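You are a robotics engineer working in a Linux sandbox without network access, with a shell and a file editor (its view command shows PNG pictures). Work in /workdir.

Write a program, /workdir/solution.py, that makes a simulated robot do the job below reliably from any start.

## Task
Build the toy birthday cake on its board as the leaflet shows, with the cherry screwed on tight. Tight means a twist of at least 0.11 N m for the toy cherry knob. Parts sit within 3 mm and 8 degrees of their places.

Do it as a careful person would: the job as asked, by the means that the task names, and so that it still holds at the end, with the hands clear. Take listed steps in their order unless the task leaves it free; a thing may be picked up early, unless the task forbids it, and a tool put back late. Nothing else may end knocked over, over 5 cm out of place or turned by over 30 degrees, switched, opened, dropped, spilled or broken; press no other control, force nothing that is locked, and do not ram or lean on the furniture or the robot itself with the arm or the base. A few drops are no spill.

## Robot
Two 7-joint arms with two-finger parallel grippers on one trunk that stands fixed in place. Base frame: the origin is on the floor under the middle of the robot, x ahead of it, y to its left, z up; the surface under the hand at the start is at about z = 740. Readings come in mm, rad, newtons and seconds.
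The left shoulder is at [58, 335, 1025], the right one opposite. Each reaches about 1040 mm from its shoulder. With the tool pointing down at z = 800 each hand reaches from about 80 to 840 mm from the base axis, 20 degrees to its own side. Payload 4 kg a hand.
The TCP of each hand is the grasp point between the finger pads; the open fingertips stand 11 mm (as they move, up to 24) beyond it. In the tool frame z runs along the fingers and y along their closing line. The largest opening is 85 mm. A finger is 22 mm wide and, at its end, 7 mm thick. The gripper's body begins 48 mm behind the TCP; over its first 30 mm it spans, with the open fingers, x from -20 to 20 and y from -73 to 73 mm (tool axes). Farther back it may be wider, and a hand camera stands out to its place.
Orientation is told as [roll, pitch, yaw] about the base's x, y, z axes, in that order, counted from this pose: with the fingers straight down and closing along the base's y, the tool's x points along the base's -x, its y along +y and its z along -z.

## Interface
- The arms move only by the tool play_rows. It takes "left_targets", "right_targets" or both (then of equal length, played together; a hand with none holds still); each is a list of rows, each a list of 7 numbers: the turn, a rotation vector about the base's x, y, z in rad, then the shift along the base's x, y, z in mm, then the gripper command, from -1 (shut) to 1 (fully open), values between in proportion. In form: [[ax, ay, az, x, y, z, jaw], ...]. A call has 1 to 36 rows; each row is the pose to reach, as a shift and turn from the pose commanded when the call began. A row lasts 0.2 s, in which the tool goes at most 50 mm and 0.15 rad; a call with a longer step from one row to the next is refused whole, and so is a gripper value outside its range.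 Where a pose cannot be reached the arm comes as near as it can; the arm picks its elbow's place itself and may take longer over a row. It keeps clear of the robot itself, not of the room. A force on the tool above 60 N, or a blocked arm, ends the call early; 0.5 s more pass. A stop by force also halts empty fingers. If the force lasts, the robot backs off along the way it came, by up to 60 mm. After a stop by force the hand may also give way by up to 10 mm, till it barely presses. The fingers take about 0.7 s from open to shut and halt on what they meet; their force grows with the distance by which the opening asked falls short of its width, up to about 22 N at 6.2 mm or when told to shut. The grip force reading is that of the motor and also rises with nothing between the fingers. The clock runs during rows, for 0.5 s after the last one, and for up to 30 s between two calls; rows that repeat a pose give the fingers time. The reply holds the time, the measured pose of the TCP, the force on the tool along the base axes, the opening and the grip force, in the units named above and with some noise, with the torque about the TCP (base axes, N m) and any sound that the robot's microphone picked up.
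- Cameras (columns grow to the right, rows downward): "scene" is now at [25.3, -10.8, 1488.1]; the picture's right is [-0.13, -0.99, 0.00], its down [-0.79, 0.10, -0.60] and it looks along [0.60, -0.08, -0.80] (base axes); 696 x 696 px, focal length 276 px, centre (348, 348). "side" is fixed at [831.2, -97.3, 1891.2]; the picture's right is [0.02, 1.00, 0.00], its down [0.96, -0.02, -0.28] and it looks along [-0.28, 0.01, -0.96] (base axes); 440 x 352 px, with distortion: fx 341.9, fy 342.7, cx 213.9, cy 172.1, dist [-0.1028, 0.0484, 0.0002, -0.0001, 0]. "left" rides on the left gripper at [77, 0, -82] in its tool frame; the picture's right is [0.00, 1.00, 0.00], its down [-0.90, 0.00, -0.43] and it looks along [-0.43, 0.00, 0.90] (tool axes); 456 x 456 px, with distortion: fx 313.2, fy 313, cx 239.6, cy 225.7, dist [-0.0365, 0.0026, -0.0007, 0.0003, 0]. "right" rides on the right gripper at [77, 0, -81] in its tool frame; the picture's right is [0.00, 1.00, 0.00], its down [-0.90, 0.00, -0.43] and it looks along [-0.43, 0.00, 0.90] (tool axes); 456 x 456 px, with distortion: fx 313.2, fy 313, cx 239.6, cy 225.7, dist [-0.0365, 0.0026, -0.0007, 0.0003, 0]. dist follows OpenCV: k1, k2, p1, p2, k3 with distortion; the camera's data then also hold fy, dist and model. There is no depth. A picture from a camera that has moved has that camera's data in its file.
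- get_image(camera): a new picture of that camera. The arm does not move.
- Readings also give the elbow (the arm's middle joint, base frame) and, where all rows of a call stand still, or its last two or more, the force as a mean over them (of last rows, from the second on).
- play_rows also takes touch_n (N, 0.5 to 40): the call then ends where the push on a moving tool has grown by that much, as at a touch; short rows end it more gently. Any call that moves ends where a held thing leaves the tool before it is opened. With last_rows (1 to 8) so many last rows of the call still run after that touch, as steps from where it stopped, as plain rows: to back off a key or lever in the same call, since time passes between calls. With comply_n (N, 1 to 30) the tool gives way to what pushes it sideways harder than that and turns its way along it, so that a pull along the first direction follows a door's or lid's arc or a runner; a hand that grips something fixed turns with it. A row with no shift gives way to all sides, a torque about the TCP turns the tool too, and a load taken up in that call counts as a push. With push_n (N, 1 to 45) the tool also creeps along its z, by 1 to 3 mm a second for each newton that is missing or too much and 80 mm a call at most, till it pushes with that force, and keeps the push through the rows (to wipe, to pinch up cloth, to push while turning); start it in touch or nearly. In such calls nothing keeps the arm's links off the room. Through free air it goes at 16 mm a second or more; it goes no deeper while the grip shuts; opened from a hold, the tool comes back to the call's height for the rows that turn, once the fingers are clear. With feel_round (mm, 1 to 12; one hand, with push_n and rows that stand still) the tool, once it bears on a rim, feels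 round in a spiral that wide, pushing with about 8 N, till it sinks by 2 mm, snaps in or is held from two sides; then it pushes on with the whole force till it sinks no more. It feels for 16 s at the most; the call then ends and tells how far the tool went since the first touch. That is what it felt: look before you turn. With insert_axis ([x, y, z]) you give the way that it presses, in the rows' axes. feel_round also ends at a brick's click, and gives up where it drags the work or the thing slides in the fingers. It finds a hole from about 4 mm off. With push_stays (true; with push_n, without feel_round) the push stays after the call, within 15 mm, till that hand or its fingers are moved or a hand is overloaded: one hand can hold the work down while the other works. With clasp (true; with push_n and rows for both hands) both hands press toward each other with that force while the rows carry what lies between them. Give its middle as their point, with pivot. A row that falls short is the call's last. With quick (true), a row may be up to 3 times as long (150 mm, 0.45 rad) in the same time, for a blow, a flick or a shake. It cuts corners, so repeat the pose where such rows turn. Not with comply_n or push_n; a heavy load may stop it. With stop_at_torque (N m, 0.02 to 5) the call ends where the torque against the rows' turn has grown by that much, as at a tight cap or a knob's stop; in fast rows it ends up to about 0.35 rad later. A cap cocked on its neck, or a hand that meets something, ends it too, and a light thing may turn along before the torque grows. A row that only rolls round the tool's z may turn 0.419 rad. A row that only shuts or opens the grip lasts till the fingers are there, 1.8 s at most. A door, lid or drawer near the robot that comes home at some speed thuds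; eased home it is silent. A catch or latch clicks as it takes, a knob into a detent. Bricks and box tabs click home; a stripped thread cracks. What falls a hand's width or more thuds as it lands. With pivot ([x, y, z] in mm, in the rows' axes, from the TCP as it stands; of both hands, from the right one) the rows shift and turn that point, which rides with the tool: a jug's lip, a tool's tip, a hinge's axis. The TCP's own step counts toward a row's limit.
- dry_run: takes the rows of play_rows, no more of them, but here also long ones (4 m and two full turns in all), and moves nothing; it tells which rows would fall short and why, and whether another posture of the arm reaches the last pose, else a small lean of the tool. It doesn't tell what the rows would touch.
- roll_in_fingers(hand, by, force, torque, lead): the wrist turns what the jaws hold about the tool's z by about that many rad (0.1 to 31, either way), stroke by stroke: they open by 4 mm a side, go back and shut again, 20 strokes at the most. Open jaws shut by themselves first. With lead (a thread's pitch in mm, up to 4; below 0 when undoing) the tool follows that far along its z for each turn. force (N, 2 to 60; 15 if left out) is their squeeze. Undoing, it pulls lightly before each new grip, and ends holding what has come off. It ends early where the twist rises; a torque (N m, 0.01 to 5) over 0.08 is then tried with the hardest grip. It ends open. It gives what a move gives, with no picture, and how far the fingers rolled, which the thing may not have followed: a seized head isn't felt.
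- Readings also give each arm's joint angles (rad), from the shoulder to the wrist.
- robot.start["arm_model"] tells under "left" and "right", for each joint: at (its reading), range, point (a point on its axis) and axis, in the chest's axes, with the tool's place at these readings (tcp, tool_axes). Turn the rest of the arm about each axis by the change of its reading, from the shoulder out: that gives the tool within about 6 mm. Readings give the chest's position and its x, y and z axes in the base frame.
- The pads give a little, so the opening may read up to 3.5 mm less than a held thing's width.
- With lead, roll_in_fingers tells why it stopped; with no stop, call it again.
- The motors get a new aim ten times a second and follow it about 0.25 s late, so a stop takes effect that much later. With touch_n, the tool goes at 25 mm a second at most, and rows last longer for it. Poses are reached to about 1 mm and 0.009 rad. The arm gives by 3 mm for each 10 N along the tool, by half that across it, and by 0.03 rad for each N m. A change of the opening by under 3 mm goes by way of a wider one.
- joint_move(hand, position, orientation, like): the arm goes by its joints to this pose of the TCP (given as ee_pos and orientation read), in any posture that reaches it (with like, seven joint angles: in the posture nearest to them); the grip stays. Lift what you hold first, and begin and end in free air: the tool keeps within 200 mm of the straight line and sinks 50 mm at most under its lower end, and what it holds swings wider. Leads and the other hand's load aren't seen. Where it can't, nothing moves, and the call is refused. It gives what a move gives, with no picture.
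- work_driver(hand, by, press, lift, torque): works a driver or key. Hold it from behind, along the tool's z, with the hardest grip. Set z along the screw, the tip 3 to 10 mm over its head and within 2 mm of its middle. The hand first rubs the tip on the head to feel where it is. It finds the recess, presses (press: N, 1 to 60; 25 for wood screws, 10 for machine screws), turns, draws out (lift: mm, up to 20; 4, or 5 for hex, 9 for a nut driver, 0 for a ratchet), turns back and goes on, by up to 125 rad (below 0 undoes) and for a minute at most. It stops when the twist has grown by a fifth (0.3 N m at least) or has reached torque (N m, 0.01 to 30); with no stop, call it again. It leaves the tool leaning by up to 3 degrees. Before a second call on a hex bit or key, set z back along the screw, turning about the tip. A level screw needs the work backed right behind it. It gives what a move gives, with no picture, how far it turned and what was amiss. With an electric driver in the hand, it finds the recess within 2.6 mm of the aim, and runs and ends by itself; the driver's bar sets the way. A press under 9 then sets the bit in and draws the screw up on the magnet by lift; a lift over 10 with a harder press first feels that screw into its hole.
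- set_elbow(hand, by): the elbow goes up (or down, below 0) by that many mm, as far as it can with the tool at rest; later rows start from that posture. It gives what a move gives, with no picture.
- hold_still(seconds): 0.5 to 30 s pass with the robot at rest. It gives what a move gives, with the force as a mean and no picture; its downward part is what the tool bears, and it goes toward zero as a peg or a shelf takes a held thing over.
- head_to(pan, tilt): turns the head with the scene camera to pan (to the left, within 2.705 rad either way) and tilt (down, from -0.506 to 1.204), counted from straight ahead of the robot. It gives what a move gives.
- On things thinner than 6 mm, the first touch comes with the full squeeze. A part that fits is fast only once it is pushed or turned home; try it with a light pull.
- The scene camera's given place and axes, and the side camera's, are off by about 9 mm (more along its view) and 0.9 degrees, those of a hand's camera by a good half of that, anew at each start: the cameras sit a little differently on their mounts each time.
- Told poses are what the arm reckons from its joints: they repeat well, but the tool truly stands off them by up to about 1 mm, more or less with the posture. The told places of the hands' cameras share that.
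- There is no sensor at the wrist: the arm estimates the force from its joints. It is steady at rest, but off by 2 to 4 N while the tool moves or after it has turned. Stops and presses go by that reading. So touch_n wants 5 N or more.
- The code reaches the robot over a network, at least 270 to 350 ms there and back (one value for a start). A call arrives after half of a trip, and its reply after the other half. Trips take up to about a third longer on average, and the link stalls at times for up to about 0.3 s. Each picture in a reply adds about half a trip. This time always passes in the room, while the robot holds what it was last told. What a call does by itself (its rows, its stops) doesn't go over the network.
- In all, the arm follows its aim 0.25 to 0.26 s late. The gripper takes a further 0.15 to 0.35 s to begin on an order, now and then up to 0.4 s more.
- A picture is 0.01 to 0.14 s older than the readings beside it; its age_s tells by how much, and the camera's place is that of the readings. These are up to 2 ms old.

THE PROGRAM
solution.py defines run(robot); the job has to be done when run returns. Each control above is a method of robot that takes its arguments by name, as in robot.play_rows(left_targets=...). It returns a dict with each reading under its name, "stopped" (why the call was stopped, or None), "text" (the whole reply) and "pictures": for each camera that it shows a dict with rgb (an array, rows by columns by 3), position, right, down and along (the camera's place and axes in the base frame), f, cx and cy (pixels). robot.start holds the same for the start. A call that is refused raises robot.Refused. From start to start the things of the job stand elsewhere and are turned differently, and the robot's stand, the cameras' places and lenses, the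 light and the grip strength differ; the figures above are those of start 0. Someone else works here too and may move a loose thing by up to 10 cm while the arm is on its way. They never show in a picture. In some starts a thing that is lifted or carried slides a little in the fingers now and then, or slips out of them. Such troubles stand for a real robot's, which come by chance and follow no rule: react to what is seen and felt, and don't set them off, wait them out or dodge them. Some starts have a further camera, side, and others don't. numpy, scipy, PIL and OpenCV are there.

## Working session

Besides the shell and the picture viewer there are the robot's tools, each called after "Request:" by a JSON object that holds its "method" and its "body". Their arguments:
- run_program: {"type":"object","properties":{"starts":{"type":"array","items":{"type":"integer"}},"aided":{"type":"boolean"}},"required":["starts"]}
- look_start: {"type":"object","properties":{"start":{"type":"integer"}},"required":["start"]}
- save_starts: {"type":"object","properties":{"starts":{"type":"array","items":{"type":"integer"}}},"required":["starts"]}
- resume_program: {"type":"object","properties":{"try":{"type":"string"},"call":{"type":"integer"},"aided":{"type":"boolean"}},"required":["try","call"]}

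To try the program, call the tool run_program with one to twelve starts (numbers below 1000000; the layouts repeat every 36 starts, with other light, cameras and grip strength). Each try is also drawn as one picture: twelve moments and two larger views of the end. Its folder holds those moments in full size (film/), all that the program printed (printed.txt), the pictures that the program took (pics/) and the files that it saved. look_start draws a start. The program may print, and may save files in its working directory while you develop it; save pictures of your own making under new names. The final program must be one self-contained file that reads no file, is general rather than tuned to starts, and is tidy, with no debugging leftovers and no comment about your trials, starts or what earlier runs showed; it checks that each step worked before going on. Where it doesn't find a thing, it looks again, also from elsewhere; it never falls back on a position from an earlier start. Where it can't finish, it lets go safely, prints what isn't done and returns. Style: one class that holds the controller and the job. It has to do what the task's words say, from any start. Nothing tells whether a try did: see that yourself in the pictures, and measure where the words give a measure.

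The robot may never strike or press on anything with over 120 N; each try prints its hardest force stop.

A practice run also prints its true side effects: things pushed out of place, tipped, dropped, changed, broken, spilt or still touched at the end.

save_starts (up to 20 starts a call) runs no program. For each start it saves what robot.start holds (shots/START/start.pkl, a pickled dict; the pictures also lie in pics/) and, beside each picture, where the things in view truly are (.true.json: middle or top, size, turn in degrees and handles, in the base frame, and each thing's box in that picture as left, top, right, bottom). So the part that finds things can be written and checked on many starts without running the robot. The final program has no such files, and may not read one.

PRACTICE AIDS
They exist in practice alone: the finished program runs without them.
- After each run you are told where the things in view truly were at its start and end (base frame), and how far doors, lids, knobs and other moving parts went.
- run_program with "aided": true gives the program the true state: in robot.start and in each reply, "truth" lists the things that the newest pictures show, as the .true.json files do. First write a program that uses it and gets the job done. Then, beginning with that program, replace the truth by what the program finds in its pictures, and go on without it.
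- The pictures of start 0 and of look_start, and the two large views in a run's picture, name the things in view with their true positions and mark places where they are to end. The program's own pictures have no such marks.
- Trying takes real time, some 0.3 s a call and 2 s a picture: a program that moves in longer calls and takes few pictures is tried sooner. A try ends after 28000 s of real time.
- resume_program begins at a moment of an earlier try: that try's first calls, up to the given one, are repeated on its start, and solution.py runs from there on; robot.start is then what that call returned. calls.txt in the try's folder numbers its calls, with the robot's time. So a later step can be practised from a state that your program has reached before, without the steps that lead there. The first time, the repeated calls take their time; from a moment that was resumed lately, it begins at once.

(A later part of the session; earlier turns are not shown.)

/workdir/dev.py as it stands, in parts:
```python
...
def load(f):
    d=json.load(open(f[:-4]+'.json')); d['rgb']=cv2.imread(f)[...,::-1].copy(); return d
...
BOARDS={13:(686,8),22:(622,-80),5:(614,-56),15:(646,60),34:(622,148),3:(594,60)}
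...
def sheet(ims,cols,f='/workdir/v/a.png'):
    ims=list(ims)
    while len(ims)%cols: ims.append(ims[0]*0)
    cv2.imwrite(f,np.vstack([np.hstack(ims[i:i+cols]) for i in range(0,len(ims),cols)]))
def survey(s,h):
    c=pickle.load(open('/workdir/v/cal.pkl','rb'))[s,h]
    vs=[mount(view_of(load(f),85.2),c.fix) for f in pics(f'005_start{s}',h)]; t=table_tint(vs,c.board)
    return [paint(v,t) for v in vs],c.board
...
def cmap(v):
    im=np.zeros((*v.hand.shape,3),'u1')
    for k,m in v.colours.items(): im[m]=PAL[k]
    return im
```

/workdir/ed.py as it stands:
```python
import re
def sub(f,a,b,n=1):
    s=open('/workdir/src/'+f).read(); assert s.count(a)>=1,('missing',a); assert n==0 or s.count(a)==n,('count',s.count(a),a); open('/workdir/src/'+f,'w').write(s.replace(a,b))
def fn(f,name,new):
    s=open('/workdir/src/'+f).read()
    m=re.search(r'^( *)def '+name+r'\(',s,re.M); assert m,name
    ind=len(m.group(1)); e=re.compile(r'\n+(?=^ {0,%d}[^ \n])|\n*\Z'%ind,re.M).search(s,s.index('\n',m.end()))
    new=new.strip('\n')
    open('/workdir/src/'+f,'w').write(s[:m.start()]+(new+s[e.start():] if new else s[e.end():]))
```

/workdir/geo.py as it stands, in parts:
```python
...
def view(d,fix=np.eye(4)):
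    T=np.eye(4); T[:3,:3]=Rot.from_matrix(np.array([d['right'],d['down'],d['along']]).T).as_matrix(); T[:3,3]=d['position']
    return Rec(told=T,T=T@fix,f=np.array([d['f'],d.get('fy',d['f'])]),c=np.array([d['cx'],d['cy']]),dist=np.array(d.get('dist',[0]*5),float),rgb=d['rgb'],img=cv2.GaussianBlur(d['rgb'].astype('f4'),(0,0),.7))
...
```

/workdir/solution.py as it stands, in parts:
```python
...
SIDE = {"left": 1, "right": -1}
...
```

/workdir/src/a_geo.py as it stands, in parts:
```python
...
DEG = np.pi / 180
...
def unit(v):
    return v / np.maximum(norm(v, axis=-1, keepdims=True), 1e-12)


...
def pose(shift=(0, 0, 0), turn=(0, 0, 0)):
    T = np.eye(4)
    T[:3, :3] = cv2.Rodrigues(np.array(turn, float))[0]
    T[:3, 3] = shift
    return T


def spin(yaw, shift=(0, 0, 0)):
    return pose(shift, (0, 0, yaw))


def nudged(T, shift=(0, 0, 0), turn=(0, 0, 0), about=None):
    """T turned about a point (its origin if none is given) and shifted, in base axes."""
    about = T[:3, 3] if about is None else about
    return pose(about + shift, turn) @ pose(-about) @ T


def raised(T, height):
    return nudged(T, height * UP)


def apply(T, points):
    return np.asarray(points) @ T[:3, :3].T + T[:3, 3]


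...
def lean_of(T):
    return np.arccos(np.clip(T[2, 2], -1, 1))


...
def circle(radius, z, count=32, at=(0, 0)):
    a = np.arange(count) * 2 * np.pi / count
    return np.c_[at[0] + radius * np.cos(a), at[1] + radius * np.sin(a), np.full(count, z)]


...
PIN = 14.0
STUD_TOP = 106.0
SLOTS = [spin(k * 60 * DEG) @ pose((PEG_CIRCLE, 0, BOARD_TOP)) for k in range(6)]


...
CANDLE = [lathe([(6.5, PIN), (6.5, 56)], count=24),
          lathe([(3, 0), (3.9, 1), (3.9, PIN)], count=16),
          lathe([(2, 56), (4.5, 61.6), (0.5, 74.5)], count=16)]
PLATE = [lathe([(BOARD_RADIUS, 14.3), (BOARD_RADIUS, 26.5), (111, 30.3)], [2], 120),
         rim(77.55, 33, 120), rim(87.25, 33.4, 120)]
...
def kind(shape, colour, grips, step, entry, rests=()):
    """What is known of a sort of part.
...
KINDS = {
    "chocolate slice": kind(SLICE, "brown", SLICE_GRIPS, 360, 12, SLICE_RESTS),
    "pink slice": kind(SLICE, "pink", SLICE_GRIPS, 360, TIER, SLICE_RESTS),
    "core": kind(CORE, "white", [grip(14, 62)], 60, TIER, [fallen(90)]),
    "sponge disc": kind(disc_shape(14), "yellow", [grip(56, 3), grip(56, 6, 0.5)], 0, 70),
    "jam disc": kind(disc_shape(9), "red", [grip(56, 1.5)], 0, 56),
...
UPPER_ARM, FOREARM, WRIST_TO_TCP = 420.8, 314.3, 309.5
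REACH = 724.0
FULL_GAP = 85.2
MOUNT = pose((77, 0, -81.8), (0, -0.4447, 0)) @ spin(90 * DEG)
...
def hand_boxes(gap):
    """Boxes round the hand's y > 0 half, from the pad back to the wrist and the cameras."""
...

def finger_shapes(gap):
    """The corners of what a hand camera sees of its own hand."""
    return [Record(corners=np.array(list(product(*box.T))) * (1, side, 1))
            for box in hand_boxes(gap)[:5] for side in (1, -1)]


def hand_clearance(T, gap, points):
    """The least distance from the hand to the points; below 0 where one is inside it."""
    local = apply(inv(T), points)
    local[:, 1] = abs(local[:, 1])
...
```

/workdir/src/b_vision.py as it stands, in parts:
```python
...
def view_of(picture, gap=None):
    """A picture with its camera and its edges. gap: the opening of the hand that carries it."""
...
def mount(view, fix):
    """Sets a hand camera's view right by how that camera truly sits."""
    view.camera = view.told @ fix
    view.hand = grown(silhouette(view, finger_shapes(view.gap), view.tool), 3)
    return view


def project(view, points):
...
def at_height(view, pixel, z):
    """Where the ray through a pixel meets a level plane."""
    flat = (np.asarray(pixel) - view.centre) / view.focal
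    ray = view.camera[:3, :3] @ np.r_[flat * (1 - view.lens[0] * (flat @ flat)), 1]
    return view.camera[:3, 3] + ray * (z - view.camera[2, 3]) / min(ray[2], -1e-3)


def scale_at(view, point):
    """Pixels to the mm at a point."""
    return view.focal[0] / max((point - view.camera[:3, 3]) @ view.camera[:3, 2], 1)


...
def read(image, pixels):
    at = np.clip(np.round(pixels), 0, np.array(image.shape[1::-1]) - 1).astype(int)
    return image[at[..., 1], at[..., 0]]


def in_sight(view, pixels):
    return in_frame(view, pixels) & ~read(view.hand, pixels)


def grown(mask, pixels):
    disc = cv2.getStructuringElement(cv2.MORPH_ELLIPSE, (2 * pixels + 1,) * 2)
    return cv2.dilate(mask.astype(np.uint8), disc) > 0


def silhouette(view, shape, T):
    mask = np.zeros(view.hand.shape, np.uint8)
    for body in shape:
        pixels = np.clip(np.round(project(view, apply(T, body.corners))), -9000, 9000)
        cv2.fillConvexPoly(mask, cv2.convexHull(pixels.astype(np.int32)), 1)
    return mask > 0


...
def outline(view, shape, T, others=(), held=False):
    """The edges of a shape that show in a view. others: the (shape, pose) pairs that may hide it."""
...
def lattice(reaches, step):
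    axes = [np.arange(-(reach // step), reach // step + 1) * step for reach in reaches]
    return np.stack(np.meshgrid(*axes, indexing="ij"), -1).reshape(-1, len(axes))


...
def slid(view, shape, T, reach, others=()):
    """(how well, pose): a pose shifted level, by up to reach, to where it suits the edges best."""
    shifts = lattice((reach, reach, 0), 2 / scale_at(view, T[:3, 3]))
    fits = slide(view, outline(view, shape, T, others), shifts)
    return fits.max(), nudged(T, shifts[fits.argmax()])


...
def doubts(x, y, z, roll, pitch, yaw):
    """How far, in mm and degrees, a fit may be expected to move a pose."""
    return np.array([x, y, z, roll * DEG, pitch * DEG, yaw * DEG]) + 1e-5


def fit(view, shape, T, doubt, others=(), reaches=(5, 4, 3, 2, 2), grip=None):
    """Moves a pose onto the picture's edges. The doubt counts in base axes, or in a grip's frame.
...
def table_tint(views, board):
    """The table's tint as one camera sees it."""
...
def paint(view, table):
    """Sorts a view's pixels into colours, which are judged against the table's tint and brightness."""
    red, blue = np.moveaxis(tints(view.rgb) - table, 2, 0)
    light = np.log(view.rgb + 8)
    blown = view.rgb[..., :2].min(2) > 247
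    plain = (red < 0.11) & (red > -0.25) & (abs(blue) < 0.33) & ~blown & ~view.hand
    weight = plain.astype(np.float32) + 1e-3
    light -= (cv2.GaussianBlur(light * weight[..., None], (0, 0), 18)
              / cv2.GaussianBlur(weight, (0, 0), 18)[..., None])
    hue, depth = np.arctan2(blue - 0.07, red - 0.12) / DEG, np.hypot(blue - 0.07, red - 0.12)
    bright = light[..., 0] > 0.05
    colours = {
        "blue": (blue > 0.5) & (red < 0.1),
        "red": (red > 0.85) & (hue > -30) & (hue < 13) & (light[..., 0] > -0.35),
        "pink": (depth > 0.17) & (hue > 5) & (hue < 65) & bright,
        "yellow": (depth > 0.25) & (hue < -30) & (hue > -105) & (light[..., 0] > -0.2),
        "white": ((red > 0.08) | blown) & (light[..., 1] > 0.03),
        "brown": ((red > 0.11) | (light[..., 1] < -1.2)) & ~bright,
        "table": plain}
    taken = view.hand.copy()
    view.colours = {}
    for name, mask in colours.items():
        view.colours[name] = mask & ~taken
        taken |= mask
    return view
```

View /workdir/v/a.png

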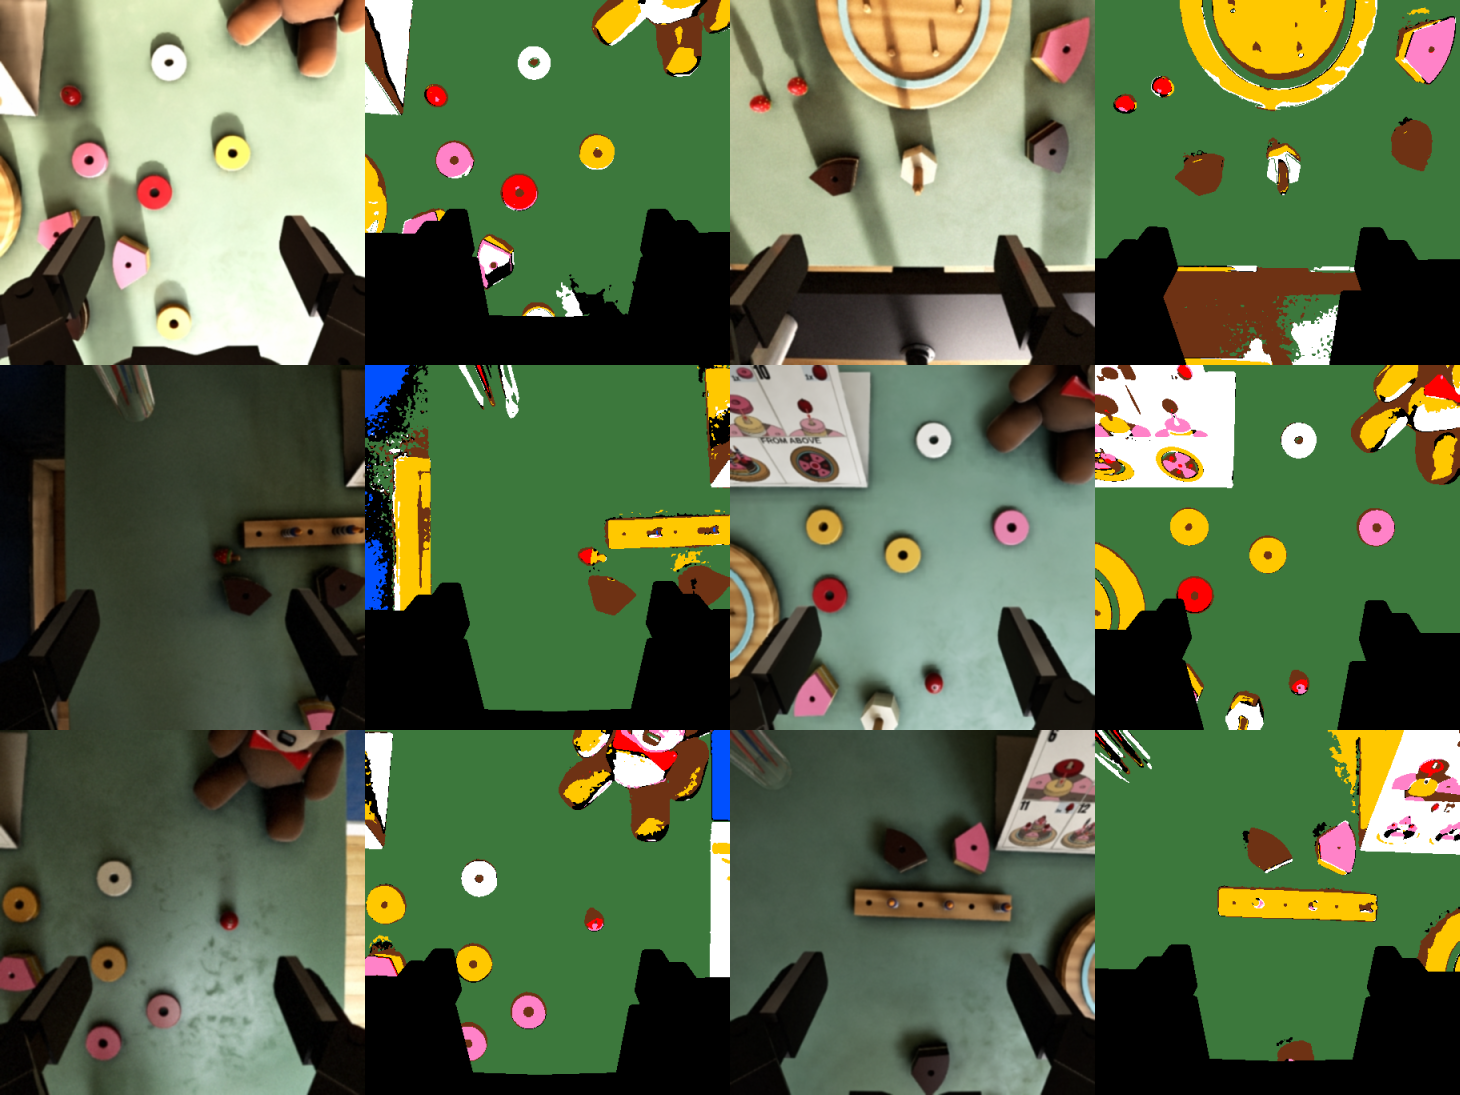

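```bash
cd /workdir && cat > t.py <<'E'
from ed import *
fn('a_geo.py','finger_shapes','''
def finger_shapes(gap):
    """The corners of what a hand camera sees of its own hand."""
    boxes = hand_boxes(gap)[:5]
    boxes[2:, :, 0] *= np.array([0.7, 0.85, 1])[:, None]
    boxes[4, 1, 2] -= 7
    return [Record(corners=np.array(list(product(*box.T))) * (1, side, 1))
            for box in boxes for side in (1, -1)]
''')
sub('b_vision.py','''"red": (red > 0.85) & (hue > -30) & (hue < 13) & (light[..., 0] > -0.35),''','''"red": (red > 0.85) & (hue > -30) & (hue < 13) & (light[..., 0] + red > 0.65),''')
E
python3 t.py; cat >> src/b_vision.py <<'E'


# ---------------------------------------------------------------- finding parts

def middle_of(kind, T):
    return apply(T, kind.middle)


def sighting(view, kind, T, doubt, others=(), reaches=(4, 3, 2, 2)):
    """A part's fit in one view, with how far the colours in and round its outline bear it out."""
    found = fit(view, kind.shape, T, doubt, others, reaches)
    found.filled = found.coloured = found.apart = 0.0
    inside = silhouette(view, kind.shape[:1], found.pose) & ~view.hand
    if found.seen > 0 and inside.any():
        scale = scale_at(view, T[:3, 3])
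        around = grown(inside, int(2 + 4 * scale)) & ~grown(inside, int(1 + 2 * scale)) & ~view.hand
        found.filled = 1 - view.colours["table"][inside].mean()
        found.coloured = view.colours[kind.colour][inside].mean()
        found.apart = view.colours["table"][around].sum() / max(around.sum(), 1)
    return found


def resting_doubt(kind, T, shift):
    if lean_of(T) > 45 * DEG and kind.step < np.pi:
        return doubts(shift, shift, 2, 4, 4, 4)
    return doubts(shift, shift, 0.15, 0, 0, 4 * (kind.step > 0))


def blobs(view, mask, table, least, most):
    """(pixel, radius in mm) of the round spots that a mask holds, of radii in that range."""
    room = cv2.distanceTransform(mask.astype(np.uint8), cv2.DIST_L2, 5)
    smooth = cv2.GaussianBlur(room, (0, 0), 2)
    peaks = np.argwhere((smooth == ndimage.maximum_filter(smooth, 7)) & (room > 2))[:, ::-1]
    spots = []
    for pixel in sorted(peaks, key=lambda at: -read(room, at)):
        if all(norm(pixel - other) > 1.2 * read(room, other) for other, _ in spots):
            spots.append((pixel, read(room, pixel) / scale_at(view, at_height(view, pixel, table + 15))))
    return [(pixel, radius) for pixel, radius in spots if least < radius < most]


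def poses_at(view, kind, pixel, rests, others):
    """For each way of resting, the pose that suits the edges round a pixel best."""
    for rest in rests:
        period = kind.step if lean_of(rest) < 45 * DEG else 2 * np.pi
        spot = at_height(view, pixel, middle_of(kind, rest)[2])
        if WORK_X[0] < spot[0] < WORK_X[1] and abs(spot[1]) < WORK_Y:
            turned = [spin(yaw) @ rest for yaw in np.arange(0, period + 1e-3, 7.5 * DEG)]
            reach = 6 + kind.height / 8 + kind.radius / 12
            yield max((slid(view, kind.shape, nudged(T, spot - middle_of(kind, T)), reach, others)
                       for T in turned), key=first)[1]


def candidates(view, kind, table, others, lying):
    """Poses at which one view may show a part of this kind, apart from the things known."""
    unknown = ~view.hand
    for shape, T in others:
        unknown &= ~grown(silhouette(view, shape, T), 2)
    coloured = view.colours[kind.colour] & unknown
    rests = [raised(T, table) for T in (kind.rests if lying else kind.rests[:1])]
    if kind.shape is CANDLE:
        spots = blobs(view, grown(coloured, 5), table, 3, 22)
        rests.append(raised(rests[0], RACK_FLOOR))
    else:
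        girth = min(kind.radius, 26)
        spots = blobs(view, ~grown(~grown(~view.colours["table"] & unknown, 4), 4), table,
                      0.55 * girth, 1.35 * girth + 4)
    for pixel, radius in spots:
        near = pixel + lattice((0.7, 0.7), 0.1) * radius * scale_at(view, at_height(view, pixel, table))
        if read(coloured, near).mean() > 0.08:
            for T in poses_at(view, kind, pixel, rests, others):
                found = sighting(view, kind, T, resting_doubt(kind, T, 3), others)
                if found.seen > 0.5 and belief(kind, [found]) > 0.25:
                    yield found.pose


def belief(kind, sightings):
    """From 0 to 1: how surely these sightings are of one part of this kind."""
    weights = [found.seen ** 2 + 1e-6 for found in sightings]
    support, filled, coloured, clear = np.average(
        [(found.support, found.filled, found.coloured, found.apart) for found in sightings], 0, weights)
    if kind.shape is CANDLE:
        return support * min(1, coloured / 0.12)
    return support * filled * np.sqrt(min(1, coloured / 0.6)) * min(1, clear / 0.35)
E
python3 - <<'E'
import sys; sys.path.insert(0,'/workdir')
from ed import *
sub('a_geo.py','STUD_TOP = 106.0\n','STUD_TOP = 106.0\nRACK_FLOOR, RACK_TOP = 6.0, 22.0\n')
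sub('a_geo.py','REACH = 724.0\n','REACH = 727.0\nWORK_X, WORK_Y = (240, 1000), 700\n')
E
cat >> dev.py <<'E'
def truth(s):
    out=[]
    for t in json.load(open(f'/workdir/shots/{s%36}/pics/000_scene.true.json'))['things']:
        n=[k for k in KINDS if all(w in t['name'] for w in k.split())][0]; c=np.array(t['centre'],float)
        if 'slice' in n: c[:2]+=2.5*np.array([np.cos(t['yaw']*DEG),np.sin(t['yaw']*DEG)])
        out.append((n,c,t['yaw']))
    return out
E
cat > tdet.py <<'E'
from dev import *
for s in map(int,sys.argv[1:]):
    (a,B),(b,_)=survey(s,'left'),survey(s,'right'); vs=a+b; tr=truth(s); t=time.time(); known=[(PLATE,B)]; print('== start',s)
    for n,k in KINDS.items():
        res=[]
        for i,v in enumerate(vs):
            for T in candidates(v,k,740,known,n=='berry'):
                ss=[sighting(w,k,T,resting_doubt(k,T,1)/(2 if lean_of(T)>1 else 1),known,(3,2,2)) for w in vs if in_sight(w,project(w,middle_of(k,T)))]
                if ss: res.append((belief(k,ss),T,i,len(ss)))
        res.sort(key=first,reverse=True); out=[]
        for r in res:
            if all(norm((middle_of(k,r[1])-middle_of(k,o[1]))[:2])>12 or abs(lean_of(r[1])-lean_of(o[1]))>.8 for o in out): out.append(r)
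        def near(T):
            m=middle_of(k,T); d,nm=min((norm(c[:2]-m[:2]),nm) for nm,c,y in tr); return ('ok%.1f'%d if nm==n else nm[:4]) if d<15 else '(%d,%d)'%tuple(m[:2])
        print(n[:6],' '.join('%.2f/%d%s:%s'%(r[0],r[3],'L%d'%(lean_of(r[1])/DEG) if lean_of(r[1])>.8 else '',near(r[1])) for r in out[:7]),'t%.0f'%(time.time()-t))
E
export OMP_NUM_THREADS=1; (python3 tdet.py 13 22 5 > v/1.txt 2>&1 & python3 tdet.py 15 34 3 > v/2.txt 2>&1; wait); cat v/1.txt v/2.txt
```

```text
== start 13
chocol 0.81/2:ok1.2 0.75/3:ok0.9 0.70/2:ok0.3 0.50/3:pink 0.32/3:core 0.22/4:pink 0.14/4:(712,305) t3
pink s 0.84/4:ok1.6 0.84/5:ok0.9 0.69/3:ok0.7 0.37/6:ok13.9 0.14/4:icin 0.13/5:(740,-209) t5
core 0.68/3:ok0.4 0.26/3:spon 0.21/3:pink 0.16/4:pink t6
sponge 0.74/2:ok0.7 0.35/3:ok0.8 0.30/5:(756,223) 0.18/3:core t7
jam di 0.77/2:ok0.8 t7
cream  0.67/1:ok0.3 0.52/3:spon 0.34/2:core 0.13/3:pink t7
icing  0.79/5:ok0.4 0.29/6:pink 0.28/5:pink 0.25/3:pink 0.23/5:pink 0.19/5:(630,-170) t8
cherry 0.80/4:(848,-199) 0.24/5:berr 0.24/6:berr 0.04/5:(574,180) t8
berry 0.80/6:ok0.6 0.72/1:(840,374) 0.62/5:ok0.2 0.49/4L88:(843,-199) 0.42/1L90:(838,372) 0.41/4:(842,-196) 0.38/5L89:ok3.0 t10
candle 0.51/5:(750,220) 0.32/3:ok1.6 0.28/5:(753,234) 0.14/3:(751,316) t11
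== start 22
chocol 0.66/5:ok2.3 0.64/3:ok1.7 0.63/7:ok1.6 0.49/4:pink 0.30/1:(347,-141) 0.26/2:core 0.23/9:(485,-95) t4
pink s 0.82/2:ok1.7 0.75/4:ok2.3 0.14/2:icin t5
core 0.54/2:ok1.1 0.14/3:crea t6
sponge 0.77/3:ok1.1 0.73/4:ok1.7 0.35/5:(749,90) 0.34/1:(912,-587) 0.33/2:(308,-286) 0.32/3:(738,281) 0.28/4:cand t6
jam di  t6
cream  0.61/3:ok1.7 0.26/2:(310,-287) t7
icing  0.69/2:ok0.6 0.55/1:jam  0.26/2:(423,198) 0.22/2:(425,167) 0.22/5:(429,-98) 0.14/4:pink t7
cherry 0.43/2:(837,-387) 0.26/2:berr 0.19/4:berr 0.14/2:(702,342) 0.05/4:(463,39) t7
berry 0.75/2:ok0.4 0.60/4:ok1.0 0.49/2L90:(836,-390) 0.39/2L91:(700,343) 0.35/2L90:ok1.7 0.34/2:(833,-387) 0.29/4L91:ok2.1 t8
candle 0.53/5:(741,87) 0.29/5:(751,96) 0.26/1:(786,651) 0.26/1:(583,651) 0.20/4:ok4.2 0.17/4:(771,113) 0.15/4:(761,105) t9
== start 5
chocol 0.84/4:ok1.2 0.75/6:ok1.5 0.62/4:ok3.0 0.47/4:pink 0.47/4:pink 0.42/4:pink 0.26/3:core t3
pink s 0.88/4:ok1.2 0.87/4:ok2.2 0.81/4:ok0.6 0.30/1:icin t5
core 0.76/3:ok1.0 0.16/2:crea t6
sponge 0.83/3:ok0.4 0.74/6:ok2.1 0.41/2:(913,-527) 0.36/4:cand 0.36/6:(730,131) 0.33/2:(728,324) 0.33/4:cand t7
jam di 0.77/6:ok1.6 t7
cream  0.73/2:ok2.7 0.45/3:(443,-326) t8
icing  0.74/1:ok1.5 0.27/3:(376,119) 0.26/4:(402,-126) 0.23/5:(484,-247) 0.22/5:(480,-219) 0.19/4:(398,-97) t8
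cherry 0.62/3:(507,-417) 0.26/9:(649,-225) 0.24/6:berr 0.23/4:berr 0.21/4:(516,178) 0.03/3:(512,214) 0.03/5:(806,125) t9
berry 0.59/4:ok1.6 0.54/3:(521,181) 0.47/6L92:ok7.9 0.39/3:(512,-414) 0.38/3L89:(513,-418) 0.34/4L89:ok3.6 0.25/9L89:(645,-221) t11
candle 0.74/5:(723,126) 0.52/4:ok4.3 0.36/4:(726,221) 0.35/5:(727,139) 0.20/3:(738,269) 0.19/2:(738,363) 0.14/4:(741,180) t13
== start 15
chocol 0.83/3:ok1.2 0.78/3:ok0.6 0.57/2:ok0.9 0.45/3:pink 0.39/6:pink 0.31/4:pink 0.28/2:(912,-429) t4
pink s 0.81/6:ok1.7 0.78/3:ok1.3 0.35/4:ok12.4 0.22/6:(618,-143) 0.18/3:icin 0.17/3:jam  t6
core 0.52/3:ok0.9 0.18/2:crea t7
sponge 0.73/6:ok1.2 0.72/4:ok1.3 0.33/7:(732,211) 0.27/2:(728,405) 0.19/3:(734,349) 0.17/2:(914,-427) 0.14/7:pink t8
jam di  t8
cream  0.69/3:ok0.5 0.29/2:(320,-244) 0.18/3:(319,-276) t8
icing  0.72/4:ok0.8 0.51/3:jam  0.30/4:pink 0.26/7:pink 0.19/6:pink 0.18/4:(502,-115) t9
cherry 0.49/2:(702,-453) 0.26/5:berr 0.22/9:(641,210) 0.20/2:berr 0.15/9:(651,202) 0.05/8:(645,230) 0.02/8:(660,228) t9
berry 0.71/9:(645,207) 0.71/5:ok1.0 0.62/2:ok0.7 0.42/2L91:(702,-453) 0.35/5L89:ok3.0 0.32/2L90:ok5.4 0.31/2:(700,-452) t12
candle 0.65/6:(725,209) 0.45/3:ok0.6 0.23/3:(730,314) 0.23/6:(729,229) 0.15/3:(734,345) 0.14/2:(733,420) 0.14/2:(735,437) t13
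== start 34
chocol 0.74/4:ok0.1 0.67/5:ok1.3 0.63/4:ok1.7 0.48/3:pink 0.35/2:(871,-431) 0.24/3:ok14.7 0.22/3:core t4
pink s 0.89/3:ok0.6 0.88/3:ok1.2 0.79/3:ok0.8 0.19/7:icin 0.17/5:(665,-72) 0.11/6:(673,-106) t6
core 0.76/3:ok0.8 0.30/1:crea t7
sponge 0.83/3:ok1.9 0.80/5:ok1.0 0.35/1:(728,510) 0.33/5:(721,318) 0.33/1:(731,456) 0.30/4:(724,334) 0.28/4:(724,367) t7
jam di 0.90/3:ok0.3 t7
cream  0.57/2:ok0.6 0.25/3:(586,-214) 0.19/3:(586,-182) 0.07/3:(588,-252) t8
icing  0.80/6:ok0.8 0.31/3:pink 0.30/3:(395,136) 0.30/4:pink 0.25/3:(395,164) 0.24/3:(515,539) 0.24/3:pink t8
cherry 0.75/2:(311,-28) 0.26/7:(789,269) 0.23/2:berr 0.22/5:berr 0.07/4:(676,-279) 0.04/4:(596,502) t8
berry 0.80/4:ok0.8 0.80/2:ok0.1 0.74/6:(787,267) 0.47/2L89:(306,-29) 0.38/2:(321,-24) 0.31/2:(320,-38) 0.31/5L90:ok4.3 t10
candle 0.70/4:(717,313) 0.31/4:(731,331) 0.20/3:ok3.9 0.12/5:(704,297) t10
== start 3
chocol 0.73/3:ok1.5 0.69/3:ok0.9 0.59/1:ok2.9 0.55/2:pink 0.28/1:(913,-434) 0.24/3:core 0.20/4:pink t3
pink s 0.77/2:ok0.9 0.76/4:ok2.2 0.65/3:ok1.9 0.25/3:(792,307) 0.20/2:icin t4
core 0.59/3:ok1.3 0.19/3:crea 0.15/6:spon t5
sponge 0.69/6:ok0.8 0.67/3:ok1.2 0.37/1:(736,409) 0.35/1:(733,363) 0.34/5:(722,268) 0.34/1:(734,468) 0.31/3:(733,314) t6
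jam di 0.76/1:ok1.3 t6
cream  0.69/3:ok0.8 0.31/6:spon 0.21/3:(570,-234) 0.21/5:(841,-56) 0.18/5:core t7
icing  0.68/2:ok0.5 0.25/2:pink 0.23/2:(297,-48) 0.22/4:(732,-181) 0.18/5:(725,-145) t7
cherry 0.49/3:(693,-354) 0.25/6:berr 0.23/7:berr 0.22/3:(382,246) 0.10/5:(575,213) t8
berry 0.63/7:ok0.7 0.61/2:(390,246) 0.55/6:ok1.1 0.34/3:(689,-355) 0.32/7L89:ok0.8 0.32/3L90:(387,252) 0.32/3L90:(689,-342) t10
candle 0.38/4:(732,275) 0.35/4:(723,264) 0.25/3:(750,294) 0.05/5:(707,248) t11
```

```bash
cd /workdir && cat >> dev.py <<'E'
def crop(v,p,items,half=45,size=240,cm=False):
    c=project(v,p); sc=size/(2*half*scale_at(v,p)); M=np.array([[sc,0,size/2-sc*c[0]],[0,sc,size/2-sc*c[1]]])
    src=cmap(v) if cm else (255*(np.clip(v.tone**2-10,0,255)/255)**.7).astype('u1')[...,::-1]
    im=cv2.warpAffine(np.ascontiguousarray(src),M,(size,size),flags=cv2.INTER_NEAREST if cm else cv2.INTER_CUBIC)
    for sh,T,*o in items:
        for q in outline(v,sh,T,held=True).pixels: cv2.circle(im,tuple(int(x+.5) for x in M@[*q,1]),1,o[0] if o else (0,255,0),-1)
    return im
E
cat > t.py <<'E'
from dev import *
ims=[]
def show(s,name,p,n,kind=None,lying=False):
    (a,B),(b,_)=survey(s,'left'),survey(s,'right'); k=KINDS[kind or name]
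    if isinstance(p,int): p=[c for m,c,y in truth(s) if m==name][p]
    p=np.array(p,float); print(s,name,p)
    vs=sorted([v for v in a+b if in_sight(v,project(v,p))],key=lambda v:-scale_at(v,p))[:n]
    for v in vs:
        Ts=[T for T in candidates(v,k,740,[(PLATE,B)],lying)]; ims.extend([crop(v,p,[(k.shape,T) for T in Ts],size=200,half=30 if name=='berry' else 50),crop(v,p,[],cm=True,size=200,half=30 if name=='berry' else 50)])
        if 'jam' in name: print(read(v.rgb,project(v,p+[18,0,4])),read(v.rgb,project(v,p+[0,45,0])),read(v.rgb,project(v,p+[0,-45,0])))
show(34,'candle',0,3); show(3,'candle',(723,264,783),3); show(22,'candle',0,2); show(5,'berry',0,2,lying=True); show(5,'berry',1,2,lying=True); show(22,'jam disc',0,1,'icing disc'); show(15,'jam disc',0,3,'icing disc')
sheet(ims,8)
E
python3 t.py
```

```text
34 candle [725. 473. 783.]
3 candle [723. 264. 783.]
22 candle [736. 248. 783.]
5 berry [643. 208. 751.]
5 berry [775. 104. 761.]
22 jam disc [ 367. -482.  744.]
[233.36  50.32  65.15] [193.29 213.07 188.81] [190.34 211.98 186.79]
15 jam disc [ 555. -349.  744.]
[122.43  59.22  59.31] [ 97.74 114.58  99.33] [143.77 166.03 152.24]
[153.87 103.72 104.12] [108.94 126.04 110.96] [170.54 189.22 181.07]
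[167.09  49.61  41.12] [ 89.22 107.88  83.4 ] [163.06  99.31  84.92]
```

View /workdir/v/a.png

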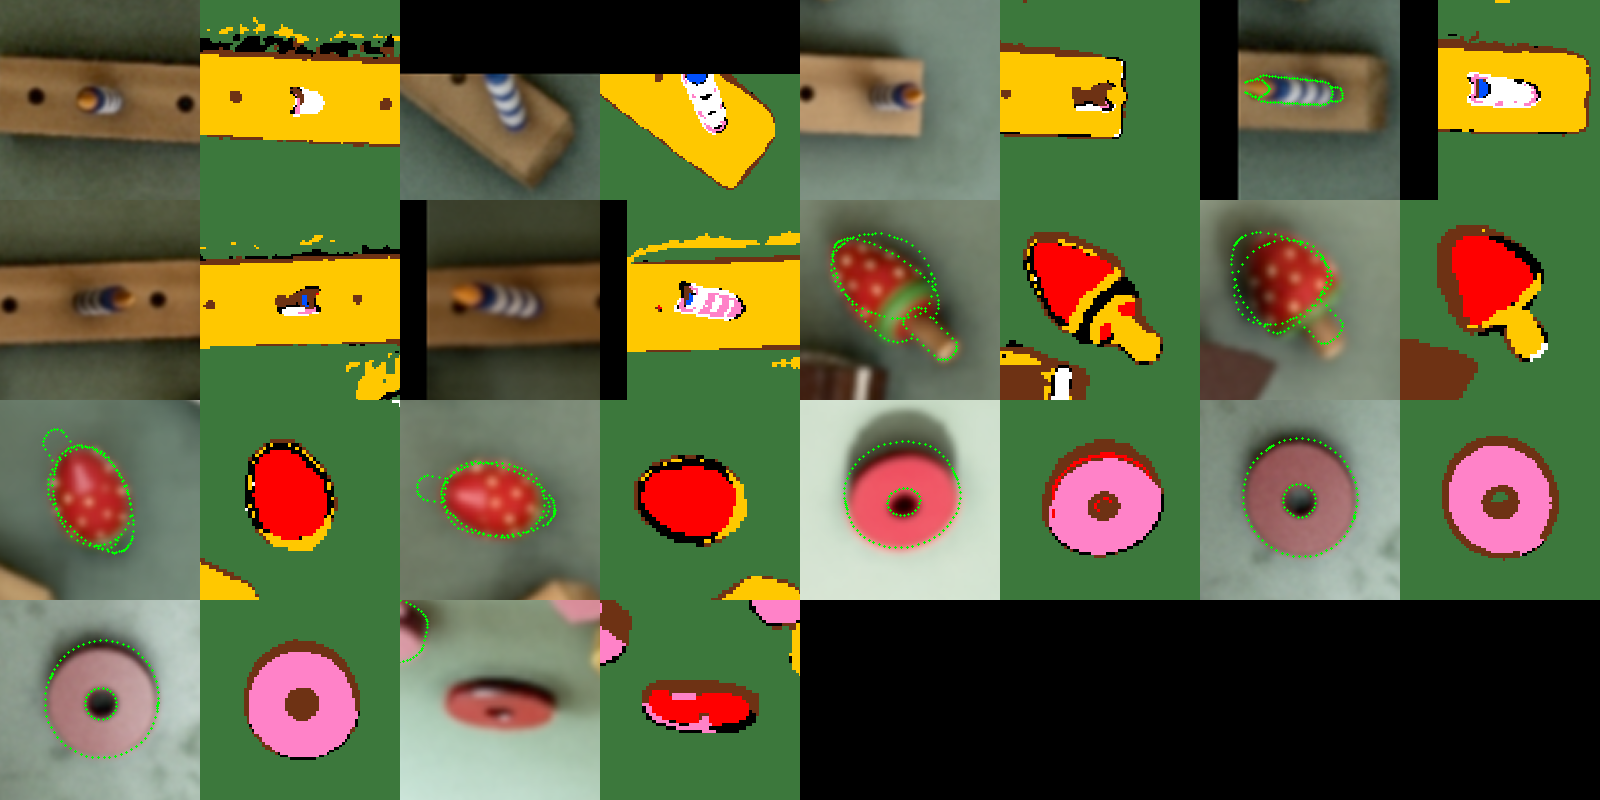

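```bash
cd /workdir && cat > t.py <<'E'
from dev import *
R={}
def add(v,tr,t):
    for n,c,y in tr:
        if 'disc' in n or 'slice' in n:
            px=project(v,c+circle(17 if 'disc' in n else 12,c[2]-740,12))
            if in_sight(v,px).all() and unit(v.camera[:3,3]-c)[2]>.55:
                rgb=np.median(read(v.rgb,px),0); cast=t[0]-t[1]; w=rgb*np.exp([-cast/2,0,cast/2])
                R.setdefault(n,[]).append([(rgb[2]-rgb[1])/max(rgb[0]-rgb[1],1),(w[2]-w[1])/max(w[0]-w[1],1),np.arctan2(w[2]-w[1],w[0]-w[1])/DEG,np.hypot(w[2]-w[1],w[0]-w[1])/w.max(),cast])
for s in BOARDS:
    for h in SIDE:
        vs,B=survey(s,h); t=table_tint(vs,B)
        for v in vs: add(v,truth(s),t)
for s in range(36):
    for h in SIDE:
        v=mount(view_of(load(f'shots/{s}/pics/000_{h}.png'),85.2),np.eye(4)); v.hand=grown(v.hand,25); add(v,truth(s),table_tint([v],pose((620,0,740))))
for n,r in R.items():
    print(n,len(r)); print(np.percentile(r,[0,3,10,50,90,97,100],axis=0).T[([0,1,2,3] if n[:3] in('jam','ici') else [2,3,4] if 'pink' in n else [2,3])])
E
python3 t.py
```

```text
chocolate slice 141
[[-37.82 -28.12 -26.04 -18.45 -11.3   81.4  157.38]
 [  0.04   0.08   0.32   0.57   0.67   0.71   0.73]]
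pink slice 118
[[ 2.16  8.72 10.22 15.05 26.06 45.96 67.85]
 [ 0.18  0.23  0.36  0.51  0.58  0.61  0.63]
 [-0.2  -0.1  -0.07  0.04  0.18  0.2   0.21]]
icing disc 23
[[-0.01  0.01  0.09  0.22  0.37  0.42  0.43]
 [ 0.13  0.14  0.17  0.27  0.4   0.44  0.49]
 [ 7.53  7.77  9.6  14.98 21.71 23.53 25.92]
 [ 0.31  0.36  0.39  0.46  0.54  0.58  0.59]]
sponge disc 63
[[-118.32 -103.13  -77.59  -63.99  -55.74  -54.62  -53.03]
 [   0.21    0.24    0.4     0.53    0.56    0.58    0.59]]
jam disc 25
[[-0.01 -0.01 -0.    0.03  0.06  0.08  0.09]
 [-0.01 -0.    0.    0.03  0.11  0.17  0.26]
 [-0.43 -0.16  0.18  1.73  6.2   9.62 14.79]
 [ 0.28  0.39  0.66  0.82  0.88  0.9   0.91]]
cream disc 21
[[-145.12 -125.47  -88.98  -54.62  150.13  157.72  164.08]
 [   0.02    0.02    0.04    0.08    0.12    0.14    0.15]]
```

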